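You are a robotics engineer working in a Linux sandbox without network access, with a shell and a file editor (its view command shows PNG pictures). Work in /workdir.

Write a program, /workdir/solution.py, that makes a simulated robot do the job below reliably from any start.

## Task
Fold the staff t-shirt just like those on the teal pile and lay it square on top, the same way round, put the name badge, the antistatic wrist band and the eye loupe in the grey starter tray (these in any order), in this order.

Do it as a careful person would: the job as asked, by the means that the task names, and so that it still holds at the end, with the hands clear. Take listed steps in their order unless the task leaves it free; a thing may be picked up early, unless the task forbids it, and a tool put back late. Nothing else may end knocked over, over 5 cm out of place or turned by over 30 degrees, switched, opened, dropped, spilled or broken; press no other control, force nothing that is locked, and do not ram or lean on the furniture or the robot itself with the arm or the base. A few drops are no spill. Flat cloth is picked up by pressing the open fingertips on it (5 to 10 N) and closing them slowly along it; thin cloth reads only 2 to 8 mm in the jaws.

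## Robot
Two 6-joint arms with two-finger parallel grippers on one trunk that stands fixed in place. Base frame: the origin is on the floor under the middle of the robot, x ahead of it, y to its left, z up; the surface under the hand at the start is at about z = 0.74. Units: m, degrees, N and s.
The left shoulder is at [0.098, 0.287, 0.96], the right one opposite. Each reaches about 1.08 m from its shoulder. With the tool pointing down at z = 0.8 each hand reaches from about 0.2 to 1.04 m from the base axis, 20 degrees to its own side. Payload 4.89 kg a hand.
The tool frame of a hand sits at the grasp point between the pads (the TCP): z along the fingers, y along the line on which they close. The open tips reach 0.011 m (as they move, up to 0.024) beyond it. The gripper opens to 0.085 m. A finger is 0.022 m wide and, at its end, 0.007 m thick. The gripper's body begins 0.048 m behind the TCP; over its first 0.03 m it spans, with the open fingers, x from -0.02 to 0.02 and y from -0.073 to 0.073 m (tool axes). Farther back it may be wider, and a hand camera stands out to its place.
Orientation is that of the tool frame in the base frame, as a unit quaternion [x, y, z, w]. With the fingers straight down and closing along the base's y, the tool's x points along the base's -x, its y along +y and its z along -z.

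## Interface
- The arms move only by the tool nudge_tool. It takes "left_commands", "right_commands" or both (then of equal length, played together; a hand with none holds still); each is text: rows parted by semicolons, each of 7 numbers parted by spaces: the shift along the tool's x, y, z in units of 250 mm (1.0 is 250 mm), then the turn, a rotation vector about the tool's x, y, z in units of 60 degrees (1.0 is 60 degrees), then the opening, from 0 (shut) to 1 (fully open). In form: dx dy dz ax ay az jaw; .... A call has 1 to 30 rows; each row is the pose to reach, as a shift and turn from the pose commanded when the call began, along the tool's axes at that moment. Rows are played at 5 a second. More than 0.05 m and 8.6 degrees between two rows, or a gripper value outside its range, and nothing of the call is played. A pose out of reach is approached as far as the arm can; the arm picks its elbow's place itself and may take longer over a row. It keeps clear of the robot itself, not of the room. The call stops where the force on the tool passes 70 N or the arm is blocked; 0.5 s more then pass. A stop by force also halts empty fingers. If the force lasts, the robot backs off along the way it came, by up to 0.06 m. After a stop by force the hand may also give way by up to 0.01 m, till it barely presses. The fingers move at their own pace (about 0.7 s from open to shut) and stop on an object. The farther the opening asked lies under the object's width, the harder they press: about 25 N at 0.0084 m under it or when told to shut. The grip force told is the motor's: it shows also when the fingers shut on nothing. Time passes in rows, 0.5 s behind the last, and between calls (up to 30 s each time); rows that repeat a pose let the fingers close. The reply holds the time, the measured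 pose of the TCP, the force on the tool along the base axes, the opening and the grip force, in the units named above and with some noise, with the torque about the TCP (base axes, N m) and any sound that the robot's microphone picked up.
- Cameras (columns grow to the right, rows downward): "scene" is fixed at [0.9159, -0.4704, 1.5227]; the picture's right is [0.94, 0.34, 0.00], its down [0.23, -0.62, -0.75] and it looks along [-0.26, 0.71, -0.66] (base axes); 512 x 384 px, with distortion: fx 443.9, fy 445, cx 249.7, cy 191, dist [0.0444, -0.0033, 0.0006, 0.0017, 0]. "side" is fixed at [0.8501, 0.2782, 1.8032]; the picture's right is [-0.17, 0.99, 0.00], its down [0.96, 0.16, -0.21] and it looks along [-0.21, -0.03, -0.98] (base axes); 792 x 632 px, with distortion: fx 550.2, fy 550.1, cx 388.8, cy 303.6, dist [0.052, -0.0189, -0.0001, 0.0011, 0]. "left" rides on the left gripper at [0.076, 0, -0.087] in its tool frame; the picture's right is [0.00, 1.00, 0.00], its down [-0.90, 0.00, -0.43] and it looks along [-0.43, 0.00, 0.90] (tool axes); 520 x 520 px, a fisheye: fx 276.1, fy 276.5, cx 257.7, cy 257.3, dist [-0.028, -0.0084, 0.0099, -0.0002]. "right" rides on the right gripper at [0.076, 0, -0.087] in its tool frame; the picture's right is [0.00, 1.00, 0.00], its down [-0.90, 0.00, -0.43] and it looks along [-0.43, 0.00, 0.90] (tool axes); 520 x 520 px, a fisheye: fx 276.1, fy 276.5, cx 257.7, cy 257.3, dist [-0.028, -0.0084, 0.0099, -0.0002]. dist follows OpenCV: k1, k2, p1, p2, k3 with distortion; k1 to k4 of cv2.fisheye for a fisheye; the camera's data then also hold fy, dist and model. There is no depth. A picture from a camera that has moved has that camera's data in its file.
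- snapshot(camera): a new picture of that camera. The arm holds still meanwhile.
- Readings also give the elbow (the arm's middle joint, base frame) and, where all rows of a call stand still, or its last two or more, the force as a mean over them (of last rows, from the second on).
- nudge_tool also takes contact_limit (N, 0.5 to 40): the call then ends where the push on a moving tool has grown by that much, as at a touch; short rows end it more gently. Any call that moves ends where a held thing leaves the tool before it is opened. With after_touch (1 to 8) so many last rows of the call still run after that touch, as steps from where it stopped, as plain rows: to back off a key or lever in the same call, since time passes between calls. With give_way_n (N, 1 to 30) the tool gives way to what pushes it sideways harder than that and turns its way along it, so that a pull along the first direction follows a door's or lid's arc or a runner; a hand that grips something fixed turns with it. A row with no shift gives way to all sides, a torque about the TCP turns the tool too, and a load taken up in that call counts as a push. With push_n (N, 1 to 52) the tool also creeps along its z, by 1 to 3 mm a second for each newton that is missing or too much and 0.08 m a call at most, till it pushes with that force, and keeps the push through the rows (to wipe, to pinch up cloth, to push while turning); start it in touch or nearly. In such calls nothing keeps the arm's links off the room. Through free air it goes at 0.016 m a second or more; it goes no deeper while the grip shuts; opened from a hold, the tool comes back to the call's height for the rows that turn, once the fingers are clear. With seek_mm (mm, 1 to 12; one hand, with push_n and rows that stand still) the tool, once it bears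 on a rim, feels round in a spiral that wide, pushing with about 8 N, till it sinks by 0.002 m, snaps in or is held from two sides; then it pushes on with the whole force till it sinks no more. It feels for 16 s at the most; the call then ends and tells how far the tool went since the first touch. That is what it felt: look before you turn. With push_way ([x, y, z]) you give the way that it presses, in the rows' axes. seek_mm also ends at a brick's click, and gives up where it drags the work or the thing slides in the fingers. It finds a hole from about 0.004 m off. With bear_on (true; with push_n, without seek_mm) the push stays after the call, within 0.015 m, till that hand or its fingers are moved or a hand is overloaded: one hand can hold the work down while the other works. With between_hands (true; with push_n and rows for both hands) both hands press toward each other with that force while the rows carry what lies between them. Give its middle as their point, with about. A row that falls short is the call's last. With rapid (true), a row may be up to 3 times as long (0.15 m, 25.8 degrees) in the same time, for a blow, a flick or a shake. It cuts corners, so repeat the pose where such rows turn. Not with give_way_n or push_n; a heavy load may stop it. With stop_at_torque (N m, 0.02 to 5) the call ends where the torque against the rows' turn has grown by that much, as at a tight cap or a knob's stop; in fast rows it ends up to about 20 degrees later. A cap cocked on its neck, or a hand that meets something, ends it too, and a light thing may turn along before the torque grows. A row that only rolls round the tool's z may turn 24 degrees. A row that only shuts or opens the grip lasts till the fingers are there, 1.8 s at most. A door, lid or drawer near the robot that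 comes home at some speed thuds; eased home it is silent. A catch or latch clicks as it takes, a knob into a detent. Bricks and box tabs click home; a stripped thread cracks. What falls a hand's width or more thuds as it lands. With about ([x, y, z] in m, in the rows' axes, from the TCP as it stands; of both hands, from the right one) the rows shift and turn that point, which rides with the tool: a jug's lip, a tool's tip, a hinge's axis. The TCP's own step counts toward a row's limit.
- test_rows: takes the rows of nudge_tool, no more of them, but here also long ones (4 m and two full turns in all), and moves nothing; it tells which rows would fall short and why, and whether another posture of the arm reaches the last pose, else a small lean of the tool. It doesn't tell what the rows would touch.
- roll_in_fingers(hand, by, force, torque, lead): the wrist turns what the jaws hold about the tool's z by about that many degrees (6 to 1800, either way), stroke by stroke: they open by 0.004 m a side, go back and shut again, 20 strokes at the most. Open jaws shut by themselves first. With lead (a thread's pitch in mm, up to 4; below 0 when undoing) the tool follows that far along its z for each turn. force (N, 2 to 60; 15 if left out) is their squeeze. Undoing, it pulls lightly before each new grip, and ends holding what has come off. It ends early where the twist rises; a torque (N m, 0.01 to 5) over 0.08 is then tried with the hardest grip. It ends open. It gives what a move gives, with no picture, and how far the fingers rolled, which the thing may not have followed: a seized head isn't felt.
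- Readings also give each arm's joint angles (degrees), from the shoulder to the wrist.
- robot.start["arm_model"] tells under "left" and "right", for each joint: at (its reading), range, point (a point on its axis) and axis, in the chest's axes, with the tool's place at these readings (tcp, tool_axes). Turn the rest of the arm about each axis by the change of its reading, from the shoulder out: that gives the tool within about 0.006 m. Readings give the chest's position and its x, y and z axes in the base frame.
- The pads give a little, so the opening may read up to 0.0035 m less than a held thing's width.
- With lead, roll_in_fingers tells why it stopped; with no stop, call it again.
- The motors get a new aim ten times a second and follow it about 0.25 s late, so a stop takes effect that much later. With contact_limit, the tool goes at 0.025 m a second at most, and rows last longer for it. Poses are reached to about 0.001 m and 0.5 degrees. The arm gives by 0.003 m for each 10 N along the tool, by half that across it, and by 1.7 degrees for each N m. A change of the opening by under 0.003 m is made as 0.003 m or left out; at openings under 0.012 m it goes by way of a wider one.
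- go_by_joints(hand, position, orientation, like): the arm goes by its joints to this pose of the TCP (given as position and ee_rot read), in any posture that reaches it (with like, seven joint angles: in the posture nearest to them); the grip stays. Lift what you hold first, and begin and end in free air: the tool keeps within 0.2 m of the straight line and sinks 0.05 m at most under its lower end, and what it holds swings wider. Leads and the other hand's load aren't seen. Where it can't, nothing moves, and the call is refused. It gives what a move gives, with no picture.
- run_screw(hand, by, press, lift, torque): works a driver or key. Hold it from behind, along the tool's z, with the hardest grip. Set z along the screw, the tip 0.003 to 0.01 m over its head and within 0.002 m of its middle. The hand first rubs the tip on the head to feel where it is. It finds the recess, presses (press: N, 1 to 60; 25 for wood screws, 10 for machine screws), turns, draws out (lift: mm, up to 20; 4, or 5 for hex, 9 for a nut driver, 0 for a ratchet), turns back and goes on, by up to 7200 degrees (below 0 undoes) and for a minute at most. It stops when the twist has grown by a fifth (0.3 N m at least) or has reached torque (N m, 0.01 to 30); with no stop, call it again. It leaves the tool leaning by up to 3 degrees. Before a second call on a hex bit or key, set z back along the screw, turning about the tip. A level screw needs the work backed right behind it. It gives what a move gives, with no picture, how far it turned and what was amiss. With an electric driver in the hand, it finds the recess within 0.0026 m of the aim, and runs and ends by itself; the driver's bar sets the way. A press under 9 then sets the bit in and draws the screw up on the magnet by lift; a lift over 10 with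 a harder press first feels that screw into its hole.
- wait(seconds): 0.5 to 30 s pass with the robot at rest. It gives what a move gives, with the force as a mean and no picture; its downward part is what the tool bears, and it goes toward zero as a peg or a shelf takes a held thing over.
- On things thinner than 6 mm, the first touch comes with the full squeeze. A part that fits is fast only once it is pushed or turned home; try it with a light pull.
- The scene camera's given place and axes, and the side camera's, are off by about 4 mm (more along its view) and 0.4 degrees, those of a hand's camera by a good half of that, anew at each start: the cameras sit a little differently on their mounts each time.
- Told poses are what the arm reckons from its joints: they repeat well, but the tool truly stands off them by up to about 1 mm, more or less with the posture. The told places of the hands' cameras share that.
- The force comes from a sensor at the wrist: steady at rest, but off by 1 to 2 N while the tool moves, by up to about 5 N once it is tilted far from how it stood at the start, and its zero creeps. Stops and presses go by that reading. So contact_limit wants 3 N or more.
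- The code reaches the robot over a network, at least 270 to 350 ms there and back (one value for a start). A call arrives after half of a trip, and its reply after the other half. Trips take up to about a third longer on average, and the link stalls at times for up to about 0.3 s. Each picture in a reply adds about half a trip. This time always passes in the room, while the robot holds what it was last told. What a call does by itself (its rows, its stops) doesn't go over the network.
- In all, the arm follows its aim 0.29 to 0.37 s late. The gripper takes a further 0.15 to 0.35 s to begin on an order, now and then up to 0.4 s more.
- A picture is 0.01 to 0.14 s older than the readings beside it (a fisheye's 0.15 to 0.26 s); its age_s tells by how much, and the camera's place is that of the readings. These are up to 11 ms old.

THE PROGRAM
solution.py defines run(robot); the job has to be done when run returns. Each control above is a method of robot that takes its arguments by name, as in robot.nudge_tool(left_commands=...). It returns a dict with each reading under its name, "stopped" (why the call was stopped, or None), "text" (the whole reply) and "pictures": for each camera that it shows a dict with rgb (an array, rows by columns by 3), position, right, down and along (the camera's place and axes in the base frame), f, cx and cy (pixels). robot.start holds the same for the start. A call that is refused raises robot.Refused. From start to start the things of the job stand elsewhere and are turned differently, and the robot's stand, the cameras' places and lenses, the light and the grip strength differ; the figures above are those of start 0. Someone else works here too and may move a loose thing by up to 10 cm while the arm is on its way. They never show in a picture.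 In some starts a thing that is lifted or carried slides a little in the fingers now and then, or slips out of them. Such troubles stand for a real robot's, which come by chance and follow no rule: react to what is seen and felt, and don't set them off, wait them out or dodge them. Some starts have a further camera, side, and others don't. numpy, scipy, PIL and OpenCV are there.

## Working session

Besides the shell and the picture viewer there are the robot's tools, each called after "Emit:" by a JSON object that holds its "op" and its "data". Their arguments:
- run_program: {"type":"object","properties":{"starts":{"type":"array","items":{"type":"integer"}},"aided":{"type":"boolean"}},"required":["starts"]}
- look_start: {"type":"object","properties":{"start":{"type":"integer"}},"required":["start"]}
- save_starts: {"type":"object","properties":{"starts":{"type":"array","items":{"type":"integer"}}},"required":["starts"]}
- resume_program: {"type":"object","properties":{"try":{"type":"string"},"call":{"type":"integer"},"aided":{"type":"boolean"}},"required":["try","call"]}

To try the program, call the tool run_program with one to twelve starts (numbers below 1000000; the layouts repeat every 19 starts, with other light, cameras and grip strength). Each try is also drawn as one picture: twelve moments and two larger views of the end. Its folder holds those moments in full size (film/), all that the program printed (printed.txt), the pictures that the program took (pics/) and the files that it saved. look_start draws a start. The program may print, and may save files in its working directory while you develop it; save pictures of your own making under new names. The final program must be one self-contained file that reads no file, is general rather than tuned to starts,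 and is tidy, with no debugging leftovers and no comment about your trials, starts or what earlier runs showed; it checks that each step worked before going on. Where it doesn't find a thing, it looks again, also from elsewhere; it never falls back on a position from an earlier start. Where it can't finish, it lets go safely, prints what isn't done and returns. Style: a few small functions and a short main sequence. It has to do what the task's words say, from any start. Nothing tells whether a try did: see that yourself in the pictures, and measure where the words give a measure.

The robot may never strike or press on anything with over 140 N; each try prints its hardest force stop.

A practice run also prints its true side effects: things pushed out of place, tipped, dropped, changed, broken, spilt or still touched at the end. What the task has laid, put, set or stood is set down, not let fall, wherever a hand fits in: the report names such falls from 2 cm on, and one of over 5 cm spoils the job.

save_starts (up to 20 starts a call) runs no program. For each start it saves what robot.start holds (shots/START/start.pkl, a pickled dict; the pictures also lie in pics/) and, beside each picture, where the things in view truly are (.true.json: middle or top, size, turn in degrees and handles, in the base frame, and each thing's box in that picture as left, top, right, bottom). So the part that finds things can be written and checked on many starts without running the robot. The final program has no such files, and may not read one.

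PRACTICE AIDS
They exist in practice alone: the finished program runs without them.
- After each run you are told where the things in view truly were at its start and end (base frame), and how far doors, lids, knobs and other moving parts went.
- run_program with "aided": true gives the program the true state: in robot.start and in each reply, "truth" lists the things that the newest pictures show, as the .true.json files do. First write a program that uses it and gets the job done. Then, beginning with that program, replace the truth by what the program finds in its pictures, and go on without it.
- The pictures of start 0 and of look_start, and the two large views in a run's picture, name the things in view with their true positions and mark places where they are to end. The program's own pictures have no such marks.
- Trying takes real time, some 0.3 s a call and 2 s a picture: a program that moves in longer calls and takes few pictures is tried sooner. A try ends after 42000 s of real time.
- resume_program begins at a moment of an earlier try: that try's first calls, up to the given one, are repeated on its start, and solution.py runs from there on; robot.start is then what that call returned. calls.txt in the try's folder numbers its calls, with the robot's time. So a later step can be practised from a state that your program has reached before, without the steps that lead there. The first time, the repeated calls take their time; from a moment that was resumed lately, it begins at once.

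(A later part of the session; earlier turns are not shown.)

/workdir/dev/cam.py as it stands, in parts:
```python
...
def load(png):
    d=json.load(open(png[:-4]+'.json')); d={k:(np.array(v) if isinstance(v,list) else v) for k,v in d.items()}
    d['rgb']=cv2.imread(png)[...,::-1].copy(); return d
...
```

```bash
cd /workdir; cat src/c_see.py src/x2.py
```

```text
# ---------------------------------------------------------------- seeing

def project(picture, points):
    """Pixels of base-frame points in a hand camera's fisheye picture."""
    d = points - picture['position']
    x, y, z = d @ picture['right'], d @ picture['down'], d @ picture['along']
    r = np.hypot(x, y) + 1e-9
    t = np.arctan2(r, z)
    scale = t * np.polyval([*picture['dist'][::-1], 1], t * t) / r
    return picture['cx'] + picture['f'] * x * scale, picture['cy'] + picture['fy'] * y * scale


class View:
    """A picture laid on a level plane: rows run along x and columns along y."""

    def __init__(self, picture, height=0.004, low=(0.1, -1.0), high=(1.35, 0.62), cell=CELL):
        self.picture, self.low, self.cell = picture, np.array(low), cell
        self.xy = np.stack(np.meshgrid(*[np.arange(a, b, cell) for a, b in zip(low, high)], indexing='ij'), -1)
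        u, v = project(picture, np.dstack([self.xy, np.full(self.xy.shape[:2], TABLE + height)]))
        rgb = cv2.GaussianBlur(picture['rgb'].astype(np.float32), (0, 0), 0.6)
        self.rgb = cv2.remap(rgb, u.astype(np.float32), v.astype(np.float32), cv2.INTER_LINEAR) + 2
        du, dv = (u - picture['cx']) / picture['f'], (v - picture['cy']) / picture['fy']
        self.seen = (np.hypot(du, dv) < 1.02) & (u > 2) & (u < rgb.shape[1] - 3) & (v > 2) \
            & ((dv < 0.1) | (dv < 0.45) & (np.abs(du) < 0.3))
        self.tone = self.rgb / bench_colour(picture)

    def index(self, xy):
        return np.moveaxis((np.asarray(xy) - self.low) / self.cell, -1, 0)

    def sample(self, image, xy):
        return ndimage.map_coordinates(image.astype(np.float32), self.index(xy), order=1, mode='nearest')

    def teal(self):
        red, green, blue = np.moveaxis(self.tone, -1, 0)
        return self.seen & (blue > 1.3 * red) & (blue > 1.04 * green) & (blue < 1.6 * green) & (green > 1.12 * red)

    def cloth(self, without=None):
        """The largest teal patch, with its print and its folds' shadows filled in."""
        mask = self.teal() if without is None else self.teal() & ~without
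        mask = ndimage.binary_fill_holes(morph(mask, cv2.MORPH_CLOSE, 2))
        return largest(morph(mask, cv2.MORPH_OPEN, 2))

    def lettering(self, cloth):
        """Points of the white and of the yellow line of the print."""
        red, _, blue = np.moveaxis(self.tone, -1, 0)
        inside = morph(cloth, cv2.MORPH_ERODE, 5)
        bright = inside & (red > 1.9 * np.median(red[cloth]))
        return self.xy[bright & (blue > 0.95 * red)], self.xy[bright & (blue < 0.75 * red)]


def bench_colour(picture):
    """The colour of the bright, unclipped, cream parts of a picture: its white balance and exposure."""
    rgb = cv2.blur(picture['rgb'], (5, 5))[::4, ::4].reshape(-1, 3).astype(float) + 2
    red, green, blue = rgb.T
    cream = (rgb.max(1) < 252) & (red > 0.85 * green) & (red < 1.22 * green) & (blue < 0.97 * green) & (green > 60)
    if cream.sum() < 50:
        return np.array([200.0, 190.0, 160.0])
    return np.median(rgb[cream & (green >= np.median(green[cream]))], axis=0)


def morph(mask, operation, radius):
    disc = cv2.getStructuringElement(cv2.MORPH_ELLIPSE, (2 * radius + 1,) * 2)
    return cv2.morphologyEx(mask.astype(np.uint8), operation, disc) > 0


def largest(mask):
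    labels, count = ndimage.label(mask)
    return labels == 1 + np.argmax(np.bincount(labels.ravel())[1:]) if count else mask


def depth_inside(view, mask):
    """Signed distance to a mask's outline, positive inside."""
    return (ndimage.distance_transform_edt(mask) - ndimage.distance_transform_edt(~mask) - (mask - 0.5)) * view.cell


class Frame:
    """Where a shirt lies: the point between its collar's tips, and the heading from there to its hem."""

    def __init__(self, origin, down):
        self.origin, self.down = np.array(origin, float), down
        self.axes = np.array([ray(down - 90), ray(down)])

    def world(self, uv):
        return self.origin + np.asarray(uv) @ self.axes

    def local(self, xy):
        return (np.asarray(xy) - self.origin) @ self.axes.T


def mirrored(uv):
    return -uv[0], uv[1]


def match_outline(view, cloth, blind, corners, guess, shift, turn):
    """Fit a stretch of the shirt's outline to the cloth's; returns its Frame and the mean miss."""
    points, depths = [], []
    for a, b in zip(np.array(corners[:-1]), np.array(corners[1:])):
        inward = unit([a[1] - b[1], b[0] - a[0]])
        for t in np.linspace(0, 1, int(np.linalg.norm(b - a) / 0.012) + 3)[1:-1]:
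            points += [a + (b - a) * t + inward * depth for depth in (-0.008, 0.008)]
            depths += [-0.008, 0.008]
    middle = np.mean(points, axis=0)
    points, depth = np.array(points) - middle, np.where(blind, np.nan, depth_inside(view, cloth))
    centre, down, step = guess.world(middle), guess.down, 0.012
    while step > 0.0005:
        grid = np.arange(-shift, shift + 1e-6, step)
        centres = centre + np.stack(np.meshgrid(grid, grid), -1).reshape(-1, 1, 2)
        trials = []
        for angle in down + np.arange(-turn, turn + 1e-6, step * 250):
            rows, columns = np.rint(view.index(centres + Frame((0, 0), angle).world(points))).astype(int)
            found = depth[rows.clip(0, depth.shape[0] - 1), columns.clip(0, depth.shape[1] - 1)]
            miss = np.nan_to_num(np.minimum(np.abs(found - depths), 0.02), nan=0.008).mean(1)
            trials.append((miss.min(), angle, *centres[miss.argmin(), 0]))
        miss, down, *centre = min(trials)
        shift, turn, step = step, step * 250, step / 3
    return Frame(centre - Frame((0, 0), down).world(middle), down), miss


def front_edge(view):
    """The x at which the bench top begins."""
    red, green, _ = np.moveaxis(view.tone, -1, 0)
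    top = view.seen & (green > 0.6) & (red < 1.15 * green) | view.teal()
    share = (top - 0.5 * view.seen)[:, np.abs(view.xy[0, :, 1]) < 0.4].sum(1)
    return view.xy[np.convolve(share, [1] * 12 + [-1] * 12, 'same').argmax(), 0, 0]


def lobe(view, cloth):
    """A spot just inside the cloth's most protruding part, and the heading across that part."""
    bulk = depth_inside(view, cloth) > 0.7 * depth_inside(view, cloth).max()
    out = ndimage.distance_transform_edt(~bulk) * cloth
    return tip_of(view, cloth, view.xy[np.unravel_index(out.argmax(), out.shape)])


def tip_of(view, cloth, end):
    """A spot just inside this end of the cloth, and the heading across it."""
    points = view.xy[cloth]
    inward = unit(points[np.linalg.norm(points - end, axis=1) < 0.05].mean(0) - end)
    return end + 0.018 * inward, heading(inward) + 90


def rough_pile(view):
    """The teal patch that shows the most print."""
    labels, _ = ndimage.label(morph(ndimage.binary_fill_holes(morph(view.teal(), cv2.MORPH_CLOSE, 2)), cv2.MORPH_OPEN, 4))
    patches = [labels == i for i in np.nonzero(np.bincount(labels.ravel()) * view.cell ** 2 > 0.03)[0] if i]
    return max(patches, key=lambda patch: len(view.lettering(patch)[0]))


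def edge(frame, points, axis, sign, span):
    """Where cloth ends along one axis of a frame (the top end if sign is 1), at both ends of a span of the other."""
    local, stations = frame.local(points), np.linspace(*span, 15)
    ends = [(s, sign * np.max(sign * local[close, axis]))
            for s in stations if (close := np.abs(local[:, 1 - axis] - s) < 0.004).any()]
    if len(ends) < 8:
        raise Trouble('an edge of the shirt is not where it should be')
    slope, offset, *_ = stats.theilslopes(*np.transpose(ends)[::-1], method='joint')
    return offset + slope * np.array(span)


class Pile:
    """The pile's top: its height, its size and a Frame at its middle that points from collar to fold."""

    def __init__(self, *pictures):
        sight = []
        for picture in pictures:
            view = View(picture, 0.04)
            middle = above(np.vstack(view.lettering(rough_pile(view))).mean(0), 0.04)
            way = unit(middle - picture['position'])
            sight.append((np.eye(3) - np.outer(way, way), middle))
        self.height = np.linalg.solve(sum(m for m, _ in sight), sum(m @ p for m, p in sight))[2] - TABLE
        view = View(pictures[-1], self.height - 0.005)
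        self.mask = rough_pile(view)
        white, yellow = (points.mean(0) for points in view.lettering(self.mask))
        centre, _, angle = cv2.minAreaRect(view.xy[self.mask].astype(np.float32))
        self.frame = Frame(centre, angle + 90 * round((heading(yellow - white) - angle) / 90))
        self.size = np.ptp(self.frame.local(view.xy[self.mask]), axis=0)

    def ground(self, xy):
        """How high a hand has to stay at this place."""
        return (self.height + 0.008) * np.all(np.abs(self.frame.local(xy[:2])) < self.size / 2 + 0.04)


import os
START = int(os.getcwd().split('start')[-1]) if 'start' in os.getcwd() else 0
V = START // 19
OPEN = 0.35 if V in (1, 3) else 0.5
ALONG = V in (2, 3)


def truth(arms, name='staff'):
    return next((t for t in arms.robot.start['truth'] if name in t['name']), None)


def stretch(arms, most):
    """Move the hands apart until the cloth between them is taut; returns their distance."""
    left, right = arms.place('left'), arms.place('right')
    goal = left + unit(right - left) * most
    arms.go({'right': dict(at=goal, rot=arms.rot('right'))}, contact_limit=3.5)
    return np.linalg.norm(arms.place('left') - arms.place('right'))


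def survey(arms, x0):
    arms.go({'left': dict(at=[0.45, 0.3, 1.08], yaw=0), 'right': dict(at=above((x0 + 0.22, -0.2), 0.46), yaw=0, tilt=9, jaw=1)}, {'rows': 2})
    return arms.picture('right')


def fold_over(arms, pile, goals, height):
    """Carry pinched cloth up over its crease and down to the goals, and leave it there."""
    up, down = {}, {}
    for hand, goal in goals.items():
        start = arms.place(hand)[:2]
        up[hand] = dict(at=above((start + goal) / 2, 0.005 + np.linalg.norm(goal - start) / 2))
        down[hand] = dict(at=above(goal, height + pile.ground(goal)))
    arms.go({**up, 'step': 0.03}, {**down, 'step': 0.03})
    arms.check(*goals)
    arms.let_go(*goals)


def lay_on_pile(arms, pile, size, inset):
    left, right = arms.place('left'), arms.place('right')
    span = np.linalg.norm(left - right)
    ends = {hand: pile.frame.world((SIDE[hand] * span / 2, pile.size[1] / 2 + 0.003 - inset)) for hand in SIDE}
    length = size[1] - inset

    def pose(slant, rest, lift=0):
        rests = {'left': max(0, rest - span * np.sin(np.radians(slant))), 'right': rest}
        return {hand: dict(at=above(ends[hand] - ray(pile.frame.down + slant) * r, pile.height + 0.014 + r + lift)) for hand, r in rests.items()}

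    for slant in range(0, 46, 2):
        rest = length * np.cos(np.radians(slant)) + (span + size[0]) / 2 * np.sin(np.radians(slant))
        if reaching('left', pose(slant, rest, 0.02)['left']['at'], -80):
            break
    log('slant', slant, 'span', span)
    top = pose(slant, rest, 0.02)
    legs = [{hand: dict(at=arms.place(hand) + [0, -0.2 * t, 0.4 * t]) for hand in SIDE} for t in (0.5, 1)]
    a, b = legs[-1], top
    way_a, way_b = (leg['right']['at'] - leg['left']['at'] for leg in (a, b))
    yaws = dict(arms.yaw)
    for t in (0.33, 0.67, 1):
        at = a['left']['at'] * (1 - t) + b['left']['at'] * t
        way = unit(way_a * (1 - t) + way_b * t)
        turn = heading(way) - heading(way_a)
        legs.append({'left': dict(at=at, yaw=yaws['left'] + turn), 'right': dict(at=at + way * span, yaw=yaws['right'] + turn)})
    arms.go(*[{**leg, 'step': 0.03} for leg in legs], {'rows': 5})
    arms.check('left', 'right')
    arms.picture('scene')
    knee = span * np.sin(np.radians(slant))
    arms.go({**pose(slant, rest), 'step': 0.02}, {**pose(slant, knee), 'step': 0.025}, {**pose(slant, 0), 'step': 0.02})
    arms.let_go('left', 'right')


def main(robot):
    arms = Arms(robot)
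    x0 = front_edge(View(robot.start['pictures']['right'], 0))
    first = arms.look('right', (x0 + 0.2, -0.18), 0.52, 12)
    view = View(first, 0.01)
    x0 = front_edge(View(first, 0))
    hidden = morph(rough_pile(view), cv2.MORPH_DILATE, 5)
    cloth = view.cloth(hidden)
    spot, across = lobe(view, cloth)
    pile = Pile(first, arms.look('right', view.xy[hidden].mean(0) + [0.02, 0], 0.36, 0))
    pickle.dump((x0, pile.__dict__ | {'frame': (pile.frame.origin, pile.frame.down)}, hidden), open('bench.pkl', 'wb'))
    log('V', V)
    hem = min(0.225, truth(arms, 'tray')['top'][1] - 0.12, pile.frame.origin[1] + 0.14 + 0.72)
    arms.pinch(right=(above(spot, 0.008), across))
    x = min(x0 + 0.25, 0.66)
    arms.go({'right': dict(at=[x - 0.05, -0.15, 1.1], yaw=30), 'left': dict(at=[0.45, 0.3, 1.08])}, {'right': dict(at=[x, 0.03, 1.53], tilt=72)}, {'rows': 3})
    arms.check('right')
    arms.go({'right': dict(at=[x, -0.42, 1.12], yaw=10, tilt=21), 'left': dict(at=[x - 0.02, 0.08, 1.02], yaw=0, jaw=1)})
    view = View(arms.picture('left'))
    cloth = view.cloth()
    points = view.xy[cloth]
    spot, across = tip_of(view, cloth, points[points[:, 1].argmax()])
    show('trail', view, cloth, points=[spot])
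    arms.yaw['left'] = -60
    arms.pinch(OPEN, left=(above(spot, 0.004), across))
    x = np.clip(x0 + 0.47, 0.77, 0.9)
    arms.go({'left': dict(at=arms.place('left') + [0, 0, 0.25])},
            {'left': dict(at=[x, 0.2, 1.23], yaw=-70, tilt=45), 'right': dict(at=[x, -0.54, 1.23], yaw=40, tilt=45)}, {'rows': 3})
    arms.check('left', 'right')
    arms.go({'left': dict(at=[x, 0.2, 1.14], tilt=45), 'right': dict(at=[x, -0.54, 1.14], tilt=45)},
            {'left': dict(at=[x - 0.39, 0.2, 0.79]), 'right': dict(at=[x - 0.39, -0.53, 0.81])})
    arms.let_go('right')
    view = View(arms.look('right', (x - 0.17, -0.25), 0.42, 6))
    cloth = view.cloth(hidden)
    part = [mirrored(SHOULDER), mirrored(COLLAR), mirrored(NECK), (0, 0.02), NECK, COLLAR, SHOULDER, CUFF_TOP, CUFF_LOW, ARMPIT, (0.235, 0.35)]
    shirt, miss = match_outline(view, cloth, hidden | ~view.seen, part, Frame((x - 0.09, -0.41), 136), 0.12, 24)
    spot = shirt.world((0.15, 0.062))
    show('diagonal', view, cloth, [shirt.world(part)], [spot])
    arms.yaw['right'] = 90
    arms.pinch(OPEN, right=(above(spot, 0.004), shirt.down + 90))
    near = max(x0 + 0.055, 0.38)
    x = min(near + 0.5, 1.03)
    arms.go({'left': dict(at=[x - 0.3, hem, 1.1], yaw=-90), 'right': dict(at=[x - 0.15, hem - 0.55, 1.05], yaw=90)},
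            {'left': dict(at=[x - 0.1, hem - 0.01, 1.33], tilt=60), 'right': dict(at=[x - 0.1, hem - 0.59, 1.26], tilt=60)})
    span = stretch(arms, 0.66)
    arms.check('left', 'right')
    y = hem - 0.005 - np.sqrt((span - 0.025) ** 2 - 0.07 ** 2)

    def both(x, z, tilt):
        return {'left': dict(at=[x, hem - 0.005, z + 0.07], tilt=tilt), 'right': dict(at=[x, y, max(z, TABLE + 0.012 + pile.ground((x, y)))], tilt=tilt)}
    arms.go(both(x, 1.25, 75), {'rows': 3}, both(x - 0.02, 1.2, 75), {**both(near + 0.22, 0.98, 45), 'step': 0.035}, {**both(near, 0.755, 30), 'step': 0.03},
            {'left': dict(at=[near + 0.07, hem - 0.01, 0.755], tilt=0), 'step': 0.02})
    arms.let_go('left', 'right')

    view = View(survey(arms, x0))
    cloth = view.cloth(hidden)
    part = [COLLAR, SHOULDER, CUFF_TOP, CUFF_LOW, ARMPIT, HEM, (-0.05, HEM[1])]
    shirt, miss = match_outline(view, cloth, hidden | ~view.seen, part, Frame((near + 0.14, hem - 0.69), 90), 0.07, 12)
    crease = edge(shirt, view.xy[cloth], 0, -1, (0.14, 0.66))
    width = pile.size[0] + 0.004
    spots = {'right': np.array([0.318, 0.208]), 'left': np.array([0.221, 0.679])}
    goals = {hand: shirt.world((2 * (np.interp(v, (0.14, 0.66), crease) + width) - u, v)) for hand, (u, v) in spots.items()}
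    show('flat', view, cloth, [shirt.world(part)], [*shirt.world(list(spots.values())), *goals.values()])
    log('span', span, 'flat', shirt.down, miss, 'crease', crease)
    arms.yaw.update(left=-45, right=45)
    arms.pinch(OPEN, **{hand: (above(shirt.world(uv), 0.004), shirt.down + (0 if ALONG else 90)) for hand, uv in spots.items()})
    fold_over(arms, pile, goals, 0.02)

    view = View(survey(arms, x0), 0.008)
    cloth = view.cloth(hidden)
    low, high = (edge(shirt, view.xy[cloth], 0, sign, (0.12, 0.67)) for sign in (-1, 1))
    end = edge(shirt, view.xy[cloth], 1, 1, (low[1] + 0.02, high[1] - 0.02))
    length = pile.size[1] + 0.012
    spots = {'right': np.array([high[1] - 0.02, end[1] - 0.014]), 'left': np.array([low[1] + 0.02, end[0] - 0.014])}
    shift = (low[0] + high[0] - low[1] - high[1]) / 2
    goals = {hand: shirt.world((u + shift, 2 * length - v)) for hand, (u, v) in spots.items()}
    show('strip', view, cloth, [], [*shirt.world(list(spots.values())), *goals.values()])
    log('strip', low, high, end)
    arms.yaw.update(left=0, right=0)
    arms.pinch(OPEN, **{hand: (above(shirt.world(uv), 0.008), shirt.down) for hand, uv in spots.items()})
    fold_over(arms, pile, goals, 0.028)

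    view = View(survey(arms, x0), 0.014)
    cloth = view.cloth(hidden)
    low, high = (edge(shirt, view.xy[cloth], 0, sign, (0.1, length - 0.02)) for sign in (-1, 1))
    end = edge(shirt, view.xy[cloth], 1, 1, (low[1] + 0.02, high[1] - 0.02))
    spots = {'left': np.array([low[1] + 0.018, end[0] - 0.014]), 'right': np.array([high[1] - 0.018, end[1] - 0.014])}
    show('packet', view, cloth, [], shirt.world(list(spots.values())))
    log('packet', low, high, end)
    arms.yaw.update(left=0, right=0)
    arms.pinch(OPEN, **{hand: (above(shirt.world(uv), 0.018), shirt.down) for hand, uv in spots.items()})
    lay_on_pile(arms, pile, (high[1] - low[1], end.mean()), 0.008)
    arms.go({'left': dict(at=[0.45, 0.1, 1.05], yaw=0), 'right': dict(at=arms.place('right') + [0.05, 0, 0.1], yaw=0)})
    view = View(arms.look('right', pile.frame.origin + [0.02, 0], 0.38), pile.height + 0.01)
    box = np.array([[1, 1], [1, -1], [-1, -1], [-1, 1], [1, 1]]) * pile.size / 2
    show('done', view, None, [pile.frame.world(box)])
    arms.look('right', pile.frame.origin + [0.05, 0.3], 0.15)


def run(robot):
    try:
        main(robot)
    except Exception as e:
        import traceback
        print('FAILED', repr(e)[:200], [f.lineno for f in traceback.extract_tb(e.__traceback__)])
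```

```bash
cd /workdir; cat dev/build.py dev/mock.py dev/m1.py dev/sheet.py dev/kin.py; ls runs; ls runs/008*/ | head -60
```

```text
import sys,re
def build(parts,final=False,out='/workdir/solution.py'):
    s=''.join(open('/workdir/src/'+p+'.py').read() for p in parts)
    if final:
        s=re.sub(r'# DBG-BEGIN.*?# DBG-END\n\n\n','',s,flags=re.S)
        s=''.join(l for l in s.splitlines(True) if not l.rstrip().endswith('# DBG'))
    open(out,'w').write(s.rstrip()+'\n')
if __name__=='__main__':
    a=sys.argv[1:]; final='--final' in a; a=[x for x in a if x!='--final']; build(['a_head','dbg']+a,final)
"""Kinematic stand-in for the robot: checks reach and room clearance of a program's motions."""
import numpy as np, pickle, json, glob, sys
from scipy.spatial.transform import Rotation as Rot
from kin import fk, ik
X0=[.425,.425,.225,.425,.325,.475,.475,.475,.475,.425,.425,.325,.525,.225,.475,.225,.425,.425,.375]
def segdist(a,b,c,d):
    t=np.linspace(0,1,8)[:,None]; return np.linalg.norm((a+(b-a)*t)[:,None]-(c+(d-c)*t)[None],axis=-1).min()
class Mock:
    class Refused(Exception): pass
    def __init__(s,k,quiet=False):
        s.start=pickle.load(open(f'/workdir/shots/{k}/start.pkl','rb')); s.x0=X0[k%19]; s.wall=0.57+(0.05 if k in(17,18) else 0)
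        T={}
        for f in glob.glob(f'/workdir/shots/{k}/pics/*.true.json'):
            for t in json.load(open(f))['things']: T[t['name']]=t
        s.start['truth']=list(T.values())
        s.q={h:np.array(s.start[h+'_joint angles']) for h in('left','right')}; s.jaw={'left':1,'right':1}; s.t=0; s.n=0; s.quiet=quiet
    def reply(s):
        r=dict(s.start); r['pictures']={}; r['time_s']=s.t; r['text']=''
        for h in s.q:
            P,R,pts,_=fk(h,s.q[h]); r[h+'_position']=P.round(4).tolist(); r[h+'_ee_rot']=Rot.from_matrix(R).as_quat().tolist(); r[h+'_joint angles']=s.q[h].tolist(); r[h+'_grip_width']=max(0.004,0.085*s.jaw[h]); r[h+'_elbow']=pts[3].tolist()
        return r
    def chain(s,h):
        P,R,pts,_=fk(h,s.q[h]); return np.array([pts[3],pts[4],pts[5],pts[6],P-R[:,2]*0.06]),P+R@[0.076,0,-0.087],P
    def nudge_tool(s,left_commands=None,right_commands=None,**kw):
        s.n+=1
        rows={h:np.array([[float(v) for v in r.split()] for r in c.split(';')]) for h,c in(('left',left_commands),('right',right_commands)) if c}
        base={h:fk(h,s.q[h])[:2] for h in rows}; n=len(next(iter(rows.values()))); assert n<=30 and all(len(v)==n for v in rows.values())
        k=3 if kw.get('rapid') else 1
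        for h,v in rows.items():
            w=np.vstack([np.zeros(7),v]); assert np.linalg.norm(np.diff(w[:,:3],axis=0),axis=1).max()*0.25<=0.05*k+1e-6,'row too long'
            r=Rot.from_rotvec(w[:,3:6]*60,degrees=True); assert np.degrees((r[:-1].inv()*r[1:]).magnitude()).max()<=8.6*k,'turn too long'
        bad={}
        def note(key,v,lim):
            if v<lim: bad[key]=min(bad.get(key,9),round(float(v),3))
        for i in range(n):
            for h,v in rows.items():
                P,R=base[h]; p=P+R@(v[i,:3]*0.25); r=Rot.from_matrix(R)*Rot.from_rotvec(v[i,3:6]*60,degrees=True)
                q,e,_=ik(h,p,r,s.q[h],it=25); note(h+' jump',-np.abs(q-s.q[h]).max(),-25*k); s.q[h]=q; s.jaw[h]=v[i,6]; note(h+' reach',-e,-0.003)
                c,cam,P=s.chain(h)
                note(h+' wall',s.wall-c[:,1].max()-0.06,0.01)
                note(h+' table',min([c[j,2]-0.74-0.05 for j in range(4) if c[j,0]>s.x0-0.05]+[cam[2]-0.76 if cam[0]>s.x0-0.02 else 1]),0.005)
                note(h+' shelf',min(np.hypot(max(s.x0+0.5-x,0),max(1.46-z,z-1.54,0))-0.06 for x,y,z in np.vstack([c,P])),0.02)
                note(h+' trunk',min(np.hypot(max(x-0.16,0),max(z-0.96,0.85-z,0))-0.05 for x,y,z in np.vstack([c[1:],P])),0.01)
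                note(h+' wrist sing',abs(np.sin(np.radians(q[5]))),0.17)
            a,b=s.chain('left')[0],s.chain('right')[0]
            note('arms',min(segdist(a[u],a[u+1],b[w],b[w+1]) for u in range(4) for w in range(4))-0.12,0.02)
        s.t+=n*0.2+0.9
        if bad and not s.quiet: print('  !! call',s.n,bad,{h:fk(h,s.q[h])[0].round(2).tolist() for h in rows})
        s.bad=bad
        return s.reply()
    def wait(s,seconds): s.t+=seconds; return s.reply()
    def snapshot(s,camera): s.n+=1; s.t+=0.4; return {'pictures':{camera:s.start['pictures'].get(camera)},'stopped':None}
if __name__=='__main__':
    import os; sys.path.insert(0,'/workdir'); import solution; os.makedirs('/tmp/mock',exist_ok=True); os.chdir('/tmp/mock')
    solution.QUIET=True
    for k in sys.argv[1:]:
        m=Mock(int(k)); print('== start',k,'x0',m.x0); solution.run(m); print('time',round(m.t),'calls',m.n)
import sys,os; sys.path.insert(0,'/workdir'); import solution as S, numpy as np, cam
from mock import Mock,X0
os.makedirs('/tmp/mock',exist_ok=True); os.chdir('/tmp/mock'); S.QUIET=True; S.show=lambda *a,**k:None; S.log=lambda *a:print('    ',*a) if a[0]=='slant' else None
PY={2:-.6,13:-.6,15:-.607,17:-.584,18:-.537}
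for k in map(int,sys.argv[1:]):
    S.ALONG=k//19 in(2,3); k%=19
    m=Mock(k); x0=m.x0; own=[t for t in m.start['truth'] if 'staff' in t['name']][0]['own_corners']
    S.front_edge=lambda v:x0
    S.lobe=lambda v,c:(np.array(own[2][:2]),145)
    S.tip_of=lambda v,c,e:(np.array([min(x0+0.25,0.66),0.0]),10)
    S.match_outline=lambda v,c,b,p,g,s,t:(g,0)
    S.View.cloth=lambda s,w=None:np.ones(s.seen.shape,bool)
    S.rough_pile=lambda v:np.linalg.norm(v.xy-[x0+.23,-.63],axis=-1)<.1
    S.stretch=lambda a,most:most-0.012
    def init(s,*p): s.height=0.038; s.frame=S.Frame((x0+.222,PY.get(k,-.635)),181); s.size=np.array([.279,.35])
    S.Pile.__init__=init
    ends=iter([.692,.365])
    S.edge=lambda f,p,ax,sg,span:np.array([1,1])*(0.14*sg if ax==0 else next(ends))
    print('== start',k,x0); S.run(m); print('time',round(m.t),'calls',m.n)
import sys,glob,cv2,numpy as np
# sheet.py run tags cols [scale] [y_left y_right]: crops of the saved top views, one per start and tag
run,tags,cols=sys.argv[1],sys.argv[2].split(','),int(sys.argv[3]); sc=float(sys.argv[4]) if len(sys.argv)>4 else 1
yl,yr=(float(sys.argv[5]),float(sys.argv[6])) if len(sys.argv)>6 else (0.35,-0.85)
X0=[.425,.425,.225,.425,.325,.475,.475,.475,.475,.425,.425,.325,.525,.225,.475,.225,.425,.425,.375]
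ims=[]
for d in sorted(sum([glob.glob(f'/workdir/runs/{r}*') for r in run.split(',')],[])):
    k=int(d.split('start')[1].split('_')[0]); x0=X0[k%19]
    for f in sorted(sum([glob.glob(d+f'/v*_{t}.png') for t in tags],[])):
        im=cv2.imread(f); r=int((1.35-x0-0.7)/0.002); im=im[r:r+375,int((0.62-yl)/0.002):int((0.62-yr)/0.002)]
        im=cv2.resize(im,None,fx=sc,fy=sc,interpolation=cv2.INTER_AREA if sc<1 else cv2.INTER_CUBIC); cv2.putText(im,d.split('/')[-1].replace('start','')+' '+f.split('/')[-1][1:-4],(3,14),0,0.5,(0,0,255),1); ims.append(im)
while len(ims)%cols: ims.append(ims[0]*0)
cv2.imwrite('/tmp/m.jpg',np.vstack([np.hstack(ims[i:i+cols]) for i in range(0,len(ims),cols)]),[1,88])
import numpy as np, pickle
from scipy.spatial.transform import Rotation as Rot
AM=pickle.load(open('/workdir/shots/0/start.pkl','rb'))['arm_model']
C=np.array([0,0,0.96])
def fk(h,q):
    m=AM[h]; R=np.eye(3); t=np.zeros(3); pts=[];axs=[]
    for i in range(7):
        p=np.array(m['point'][i]); a=np.array(m['axis'][i])
        pts.append(R@p+t+C); axs.append(R@a)
        if i==2: continue
        Q=Rot.from_rotvec(a/np.linalg.norm(a)*np.radians(q[i]-m['at'][i])).as_matrix()
        t=R@(p-Q@p)+t; R=R@Q
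    return R@np.array(m['tcp'])+t+C, R@np.array(m['tool_axes']).T, np.array(pts), np.array(axs)
def ik(h,p,r,q0=None,it=60):
    q=np.array(AM[h]['at'] if q0 is None else q0,float); Rt=r.as_matrix(); lim=np.array(AM[h]['range'])
    for _ in range(it):
        P,R,pts,axs=fk(h,q)
        e=np.r_[p-P,0.3*Rot.from_matrix(Rt@R.T).as_rotvec()]
        if np.linalg.norm(e)<2e-4: break
        J=np.vstack([np.cross(axs,P-pts).T,0.3*axs.T])
        dq=J.T@np.linalg.solve(J@J.T+1e-4*np.eye(6),e); dq*=min(1,0.25/np.abs(dq).max())
        q=np.clip(q+np.degrees(dq),lim[:,0],lim[:,1])
    return q,np.linalg.norm(e),pts
002_start1
003_start0
004_start0
005_start0
005_start2
005_start4
006_start0
006_start12
006_start15
006_start18
006_start2
006_start3
006_start5
006_start8
007_start0
007_start12
007_start15
007_start18
007_start2
007_start5
008_start0
008_start11
008_start21
008_start22
008_start31
008_start47
008_start5
008_start50
008_start56
008_start57
008_start62
008_start72
runs/008_start0/:
bench.pkl
calls.txt
film
film.png
pics
printed.txt
solution.py
trace.txt
v01_trail.png
v02_diagonal.png
v03_flat.png
v04_strip.png
v05_packet.png
v06_done.png

runs/008_start11/:
bench.pkl
calls.txt
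film
film.png
pics
printed.txt
solution.py
trace.txt
v01_trail.png
v02_diagonal.png
v03_flat.png
v04_strip.png
v05_packet.png
v06_done.png

runs/008_start21/:
calls.txt
film
film.png
pics
printed.txt
solution.py
trace.txt

runs/008_start22/:
bench.pkl
calls.txt
film
film.png
pics
printed.txt
solution.py
trace.txt
v01_trail.png
v02_diagonal.png
v03_flat.png
v04_strip.png
v05_packet.png
v06_done.png

runs/008_start31/:
bench.pkl
calls.txt
```

```bash
cd /workdir; python3 dev/sheet.py 008 flat 4 0.8; cp /tmp/m.jpg /tmp/m1.jpg; python3 dev/sheet.py 008 strip,packet,done 3 0.8; cat runs/008_start0/printed.txt; cat runs/008_start0/calls.txt | head -70
```

```text
V 0
span 0.649 flat 88.0 0.005 crease [-0.156, -0.165]
strip [-0.15, -0.156] [0.118, 0.119] [0.697, 0.698]
packet [-0.142, -0.164] [0.125, 0.116] [0.343, 0.352]
slant 22 span 0.242
1 2.3 s nudge_tool
2 2.7 s snapshot
3 6.3 s nudge_tool
4 6.7 s snapshot
5 11.3 s nudge_tool
6 19.4 s nudge_tool
7 25.0 s nudge_tool
8 29.7 s nudge_tool
9 30.0 s snapshot
10 34.9 s nudge_tool
11 43.1 s nudge_tool
12 48.5 s nudge_tool
13 52.3 s nudge_tool
14 55.1 s nudge_tool
15 58.0 s nudge_tool
16 58.4 s snapshot
17 63.9 s nudge_tool
18 71.5 s nudge_tool
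19 75.8 s nudge_tool
20 79.8 s nudge_tool
21 86.8 s nudge_tool
22 88.6 s nudge_tool
23 91.4 s nudge_tool
24 95.2 s nudge_tool
25 95.5 s snapshot
26 100.0 s nudge_tool
27 107.8 s nudge_tool
28 116.2 s nudge_tool
29 120.7 s nudge_tool
30 123.5 s nudge_tool
31 127.3 s nudge_tool
32 127.6 s snapshot
33 131.9 s nudge_tool
34 140.8 s nudge_tool
35 149.6 s nudge_tool
36 156.3 s nudge_tool
37 159.1 s nudge_tool
38 164.3 s nudge_tool
39 164.7 s snapshot
40 169.6 s nudge_tool
41 173.8 s nudge_tool
42 179.7 s nudge_tool
43 186.7 s nudge_tool
44 188.5 s nudge_tool
45 188.9 s snapshot
46 195.6 s nudge_tool
47 199.7 s nudge_tool
48 203.6 s nudge_tool
49 206.5 s nudge_tool
50 206.8 s snapshot
51 209.8 s nudge_tool
52 210.2 s snapshot
```

View /tmp/m1.jpg

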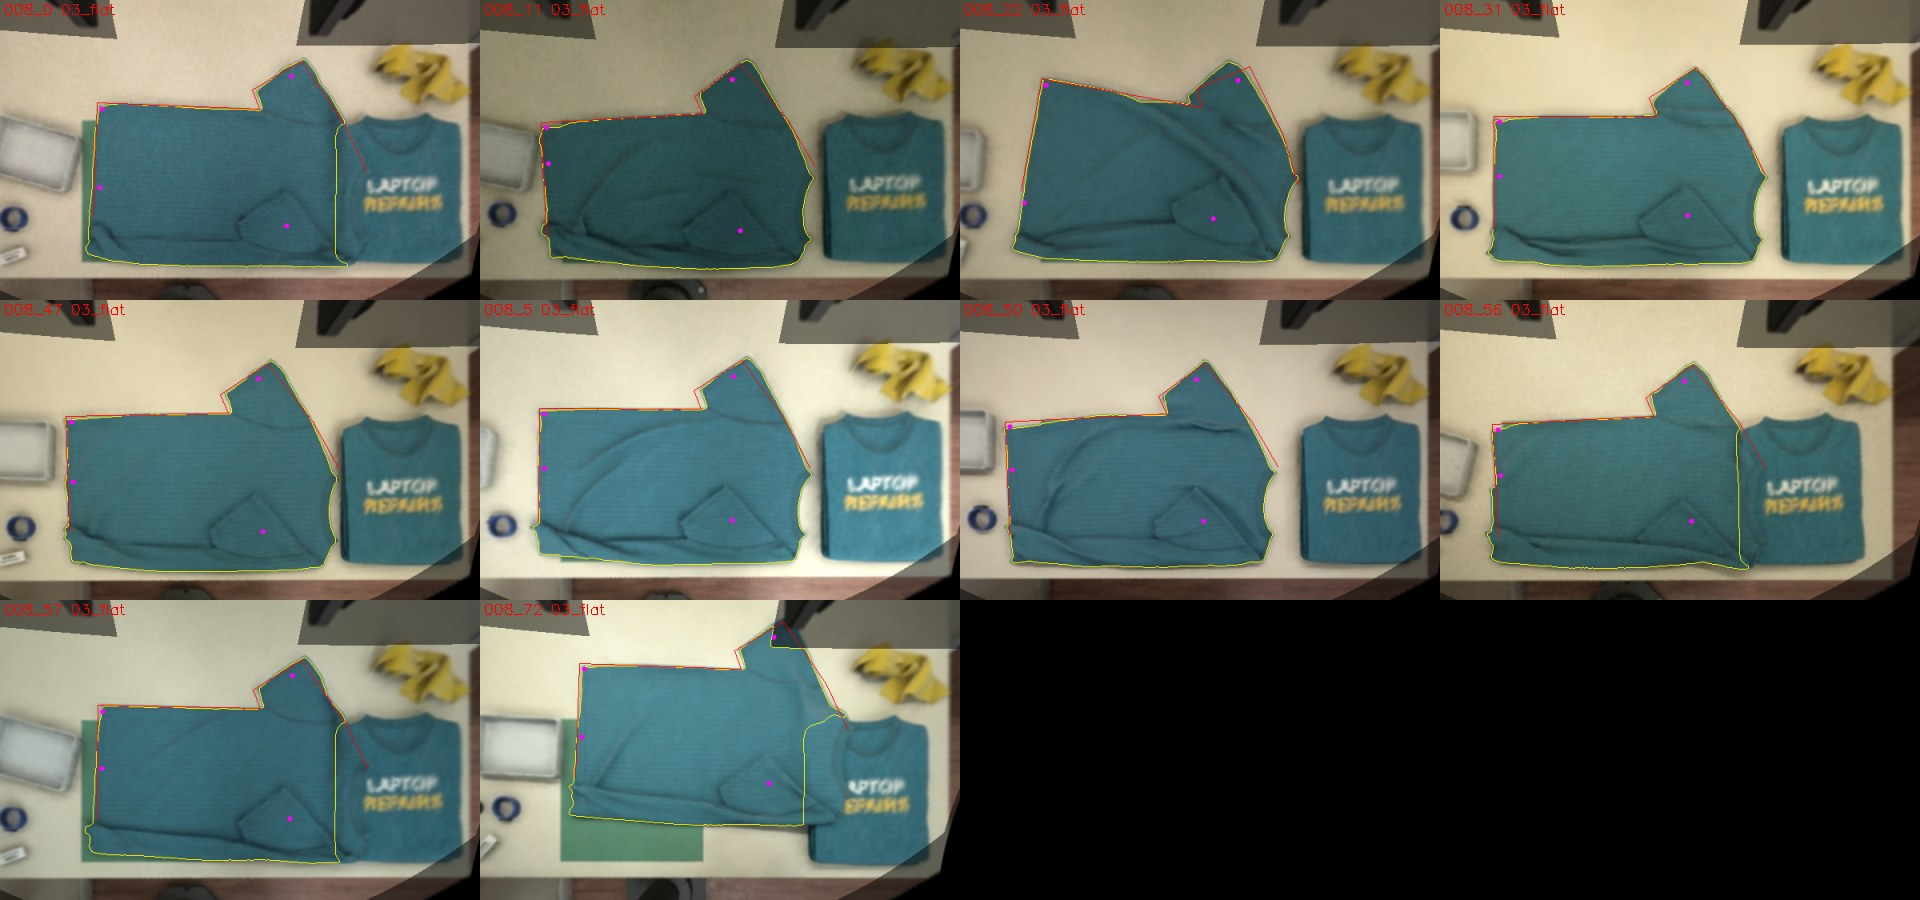

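View /workdir/runs/008_start0/film.png

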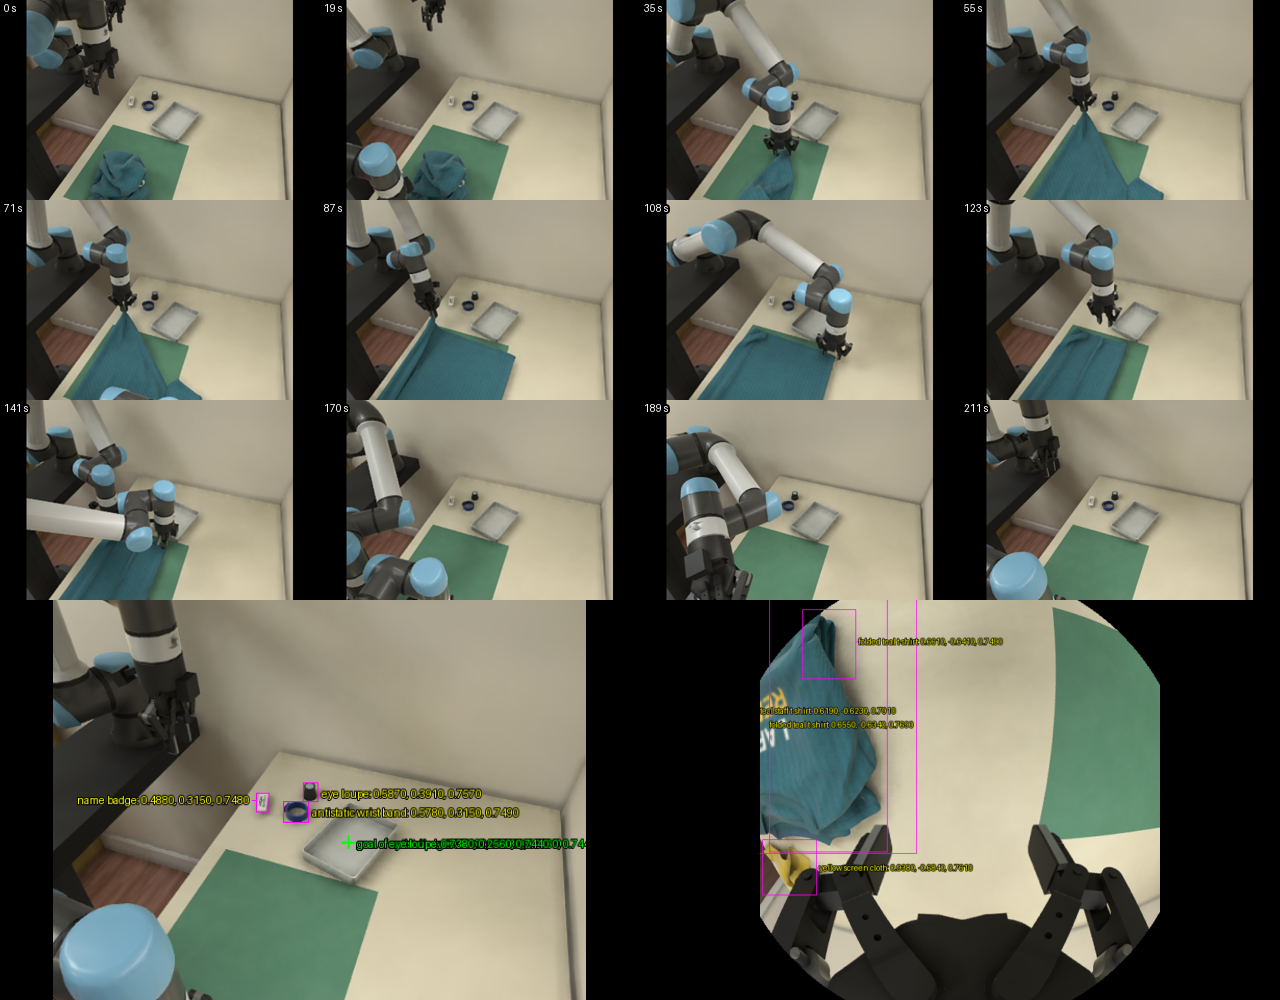

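```bash
cd /workdir; cat runs/008_start72/printed.txt; grep -v own runs/008_start72/trace.txt | tail -12 | cut -c1-220; echo; cat runs/008_start62/printed.txt; grep -v own runs/008_start62/trace.txt | tail -4 | cut -c1-260; ls runs/008_start21/pics runs/008_start0/pics; cat dev/cam.py | head -40; cat dev/t2.py
```

```text
V 3
span 0.643 flat 88.0 0.004 crease [-0.154, -0.152]
strip [-0.157, -0.151] [0.1, 0.123] [0.695, 0.689]
packet [-0.153, -0.187] [0.112, 0.112] [0.346, 0.357]
slant 0 span 0.263
FAILED Refused('row 1 steps farther than a row can; nothing moved') [580, 570, 471, 190, 161, 68, 54]
   t=106.3/1610 l[0.582, 0.094, 0.882] f[-0.8, -0.4, -0.3] w34.5 r[0.464, -0.373, 0.881] f[-0.7, 0.2, 0.0] w34.1  
   t=109.6/1614 l[0.451, 0.301, 1.103] f[-0.4, -0.8, -0.1] w34.5 r[0.449, -0.2, 1.223] f[-0.8, -0.1, 0.5] w84.8  
   t=114.6/1626 l[0.401, 0.103, 0.774] f[-0.8, 0.0, 0.4] w29.6 r[0.634, 0.09, 0.776] f[-0.4, -0.2, 0.3] w30.0  
   t=123.1/1787 l[0.401, 0.103, 0.774] f[-0.7, 0.1, 0.3] w29.6 r[0.634, 0.089, 0.768] f[-0.8, -1.6, 6.6] w2.9 {'push_n': 7, 'push_way': [-0.0, -0.002, 1.0]} 
   t=132.1/1970 l[0.401, 0.103, 0.768] f[-1.7, -1.2, 7.3] w2.9 r[0.634, 0.089, 0.768] f[-0.6, -1.3, 6.6] w2.9 {'push_n': 7, 'push_way': [-0.002, 0.0, 1.0]} 
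   t=139.2/2085 l[0.36, -0.514, 0.825] f[0.0, 0.8, 0.5] w2.9 r[0.598, -0.525, 0.831] f[-0.3, 0.2, 0.2] w2.3  
   t=142.1/2138 l[0.361, -0.515, 0.926] f[-0.9, 0.7, -0.2] w33.5 r[0.598, -0.524, 0.93] f[0.1, -0.3, 0.1] w34.5  
   t=147.3/2149 l[0.453, 0.301, 1.102] f[-1.4, -1.0, -0.3] w33.5 r[0.448, -0.201, 1.223] f[-0.6, -0.5, 0.1] w85.2  
   t=152.8/2166 l[0.349, -0.246, 0.784] f[-0.7, -0.3, 0.2] w29.6 r[0.612, -0.244, 0.785] f[-0.4, -0.3, 0.7] w30.0  
   t=161.3/2364 l[0.35, -0.246, 0.774] f[-1.5, 0.1, 7.2] w6.8 r[0.612, -0.244, 0.784] f[0.0, 0.0, 0.8] w30.0 {'push_n': 7, 'push_way': [-0.0021, -0.004, 1.0]} 
   t=166.1/2492 l[0.35, -0.246, 0.774] f[-1.4, 0.4, 6.9] w6.8 r[0.613, -0.243, 0.772] f[-0.7, 0.6, 7.1] w7.5 {'push_n': 7, 'push_way': [-0.002, -0.002, 1.0]} 
   t=170.4/2586 l[0.345, -0.434, 1.16] f[-0.8, 0.1, 0.0] w4.0 r[0.611, -0.445, 1.17] f[-0.2, 0.0, -0.8] w7.2  

V 3
FAILED Trouble('stopped in row 22 (right hand): the held thing left the tool; the commanded pose is now the measured one') [580, 494, 192]
   t=6.2/5 l[0.345, 0.442, 1.094] f[-0.4, 0.1, -0.3] w85.0 r[0.714, -0.643, 1.123] f[-0.4, -0.2, 0.4] w85.0  
   t=10.9/18 l[0.345, 0.441, 1.094] f[-0.1, -0.2, 0.2] w85.0 r[0.703, -0.229, 0.771] f[-0.1, -0.5, 0.5] w42.5  
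   t=18.8/203 l[0.345, 0.441, 1.094] f[-0.1, -0.3, 0.2] w85.0 r[0.704, -0.229, 0.768] f[0.4, -1.7, 8.0] w6.6 {'push_n': 7, 'push_way': [-0.0072, -0.0, 1.0]} 
   t=23.8/307 l[0.45, 0.3, 1.104] f[-0.3, 0.6, 0.2] w85.0 r[0.646, 0.017, 1.534] f[1.0, -1.9, 2.9] w0.0  stopped in row 22 (right hand): the held thing left the tool; the commanded pose is now the measured one
runs/008_start0/pics:
000_left.json
000_left.png
000_right.json
000_right.png
000_scene.json
000_scene.png
000_side.json
000_side.png
002_right.json
002_right.png
005_right.json
005_right.png
012_left.json
012_left.png
023_right.json
023_right.png
037_right.json
037_right.png
047_right.json
047_right.png
058_right.json
058_right.png
066_scene.json
066_scene.png
072_right.json
072_right.png
074_right.json
074_right.png

runs/008_start21/pics:
000_left.json
000_left.png
000_right.json
000_right.png
000_scene.json
000_scene.png
000_side.json
000_side.png
import numpy as np, cv2, json, pickle
def load(png):
    d=json.load(open(png[:-4]+'.json')); d={k:(np.array(v) if isinstance(v,list) else v) for k,v in d.items()}
    d['rgb']=cv2.imread(png)[...,::-1].copy(); return d
def project(pic,P):
    d=np.asarray(P,float)-pic['position']
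    x,y,z=d@pic['right'],d@pic['down'],d@pic['along']; k=pic['dist']
    if pic['model']=='fisheye':
        r=np.hypot(x,y)+1e-12; t=np.arctan2(r,z); t2=t*t
        s=t*(1+t2*(k[0]+t2*(k[1]+t2*(k[2]+t2*k[3]))))/r; u,v=x*s,y*s
    else:
        z=np.maximum(z,1e-3); a,b=x/z,y/z; r2=np.minimum(a*a+b*b,2); s=1+r2*(k[0]+r2*(k[1]+r2*k[4]))
        u=a*s+2*k[2]*a*b+k[3]*(r2+2*a*a); v=b*s+k[2]*(r2+2*b*b)+2*k[3]*a*b
    return np.stack([pic['cx']+pic['f']*u,pic['cy']+pic['fy']*v],-1)
def rays(pic,uv):
    uv=np.asarray(uv,float); sh=uv.shape[:-1]
    K=np.array([[pic['f'],0,pic['cx']],[0,pic['fy'],pic['cy']],[0,0,1]])
    if pic['model']=='fisheye':
        a=(uv[...,0]-pic['cx'])/pic['f']; b=(uv[...,1]-pic['cy'])/pic['fy']; td=np.hypot(a,b)+1e-12; t=td.copy(); k=pic['dist']
        for _ in range(8): t2=t*t; t=td/(1+t2*(k[0]+t2*(k[1]+t2*(k[2]+t2*k[3]))))
        d=np.stack([np.sin(t)*a/td,np.sin(t)*b/td,np.cos(t)],-1)
    else:
        n=cv2.undistortPoints(uv.reshape(-1,1,2),K,np.array(pic['dist'],float)).reshape(sh+(2,)); d=np.concatenate([n,np.ones(sh+(1,))],-1)
    d=d@np.array([pic['right'],pic['down'],pic['along']]); return d/np.linalg.norm(d,axis=-1,keepdims=True)
def hit(pic,uv,z):
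    d=rays(pic,uv); return pic['position']+d*((z-pic['position'][2])/d[...,2])[...,None]
def ortho(pic,z=0.74,x0=0.2,x1=1.3,y0=-0.9,y1=0.7,res=0.002,grid=True):
    # as the robot sees it: up = +x, left = +y
    X,Y=np.meshgrid(np.arange(x1,x0,-res),np.arange(y1,y0,-res),indexing='ij')
    uv=project(pic,np.stack([X,Y,np.full_like(X,z)],-1)).astype(np.float32)
    im=cv2.remap(pic['rgb'],uv[...,0],uv[...,1],cv2.INTER_CUBIC)[...,::-1].copy()
    if grid:
        for x in np.arange(np.ceil(x0*10),x1*10)/10:
            r=int(round((x1-x)/res)); cv2.putText(im,'%.1f'%x,(0,r),0,0.4,(0,0,255),1)
            for y in np.arange(np.ceil(y0*10),y1*10)/10: cv2.drawMarker(im,(int(round((y1-y)/res)),r),(0,0,255),0,5,1)
        for y in np.arange(np.ceil(y0*10),y1*10)/10: cv2.putText(im,'%.1f'%y,(int((y1-y)/res)-10,12),0,0.4,(0,0,255),1)
    return im
def tri(pics,uvs):
    A=np.zeros((3,3));b=np.zeros(3)
    for p,uv in zip(pics,uvs):
import sys,os,glob,pickle,json; sys.path.insert(0,'/workdir'); from solution import *; import cam, kin; from montage import montage
from mock import X0
os.chdir('/tmp/t'); os.system('rm -f *.png')
def front_edge(view):
    red, green, blue = np.moveaxis(view.tone, -1, 0)
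    top = view.seen & (green > 0.6) & (red < 1.15 * green) | view.teal()
    span = np.abs(view.xy[0, :, 1]) < 0.4
    share = (top[:, span].sum(1) - 0.5 * view.seen[:, span].sum(1))
    step = np.convolve(share, [1] * 12 + [-1] * 12, 'same')
    return view.xy[step.argmax(), 0, 0]
for k in range(19):
    s=pickle.load(open(f'/workdir/shots/{k}/start.pkl','rb'))
    T={}
    for f in glob.glob(f'/workdir/shots/{k}/pics/*.true.json'):
        for t in json.load(open(f))['things']: T[t['name']]=t
    v=View(s['pictures']['right'],0.0)
    c=v.cloth(v.xy[...,1]<-0.44)
    core=morph(c,cv2.MORPH_OPEN,30)
    d=ndimage.distance_transform_edt(~core)*c; p=v.xy[np.unravel_index(d.argmax(),d.shape)]
    own=T['teal staff t-shirt']['own_corners']
    print(k,s['left_position'],s['right_position'],X0[k],round(front_edge(v),3),p.round(3),own[2],round(d.max()*2))
    show('h',v,c,points=[p,own[2]])
ims=[cv2.imread(f)[170:600,200:560] for f in sorted(glob.glob('v*.png'))]
ims+= [ims[0]*0]*2
cv2.imwrite('/tmp/m.jpg',cv2.resize(np.vstack([np.hstack(ims[i:i+7]) for i in (0,7,14)]),None,fx=0.75,fy=0.75))
```

```bash
cd /workdir; python3 - <<'E'
import json,glob
for k in (0,2,8,12,18):
    T={}
    for f in glob.glob(f'shots/{k}/pics/*.true.json'):
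        for t in json.load(open(f))['things']:
            T[t['name']+str(t.get('middle',t.get('top'))[2])]=t
    print(k)
    for n,t in T.items():
        print('  ',{a:b for a,b in t.items() if a not in('box','own_corners','corners')} if k==0 else (n,t.get('middle',t.get('top')),t.get('turn')))
E
```

```text
Traceback (most recent call last):
  File "<stdin>", line 6, in <module>
TypeError: 'NoneType' object is not subscriptable
```

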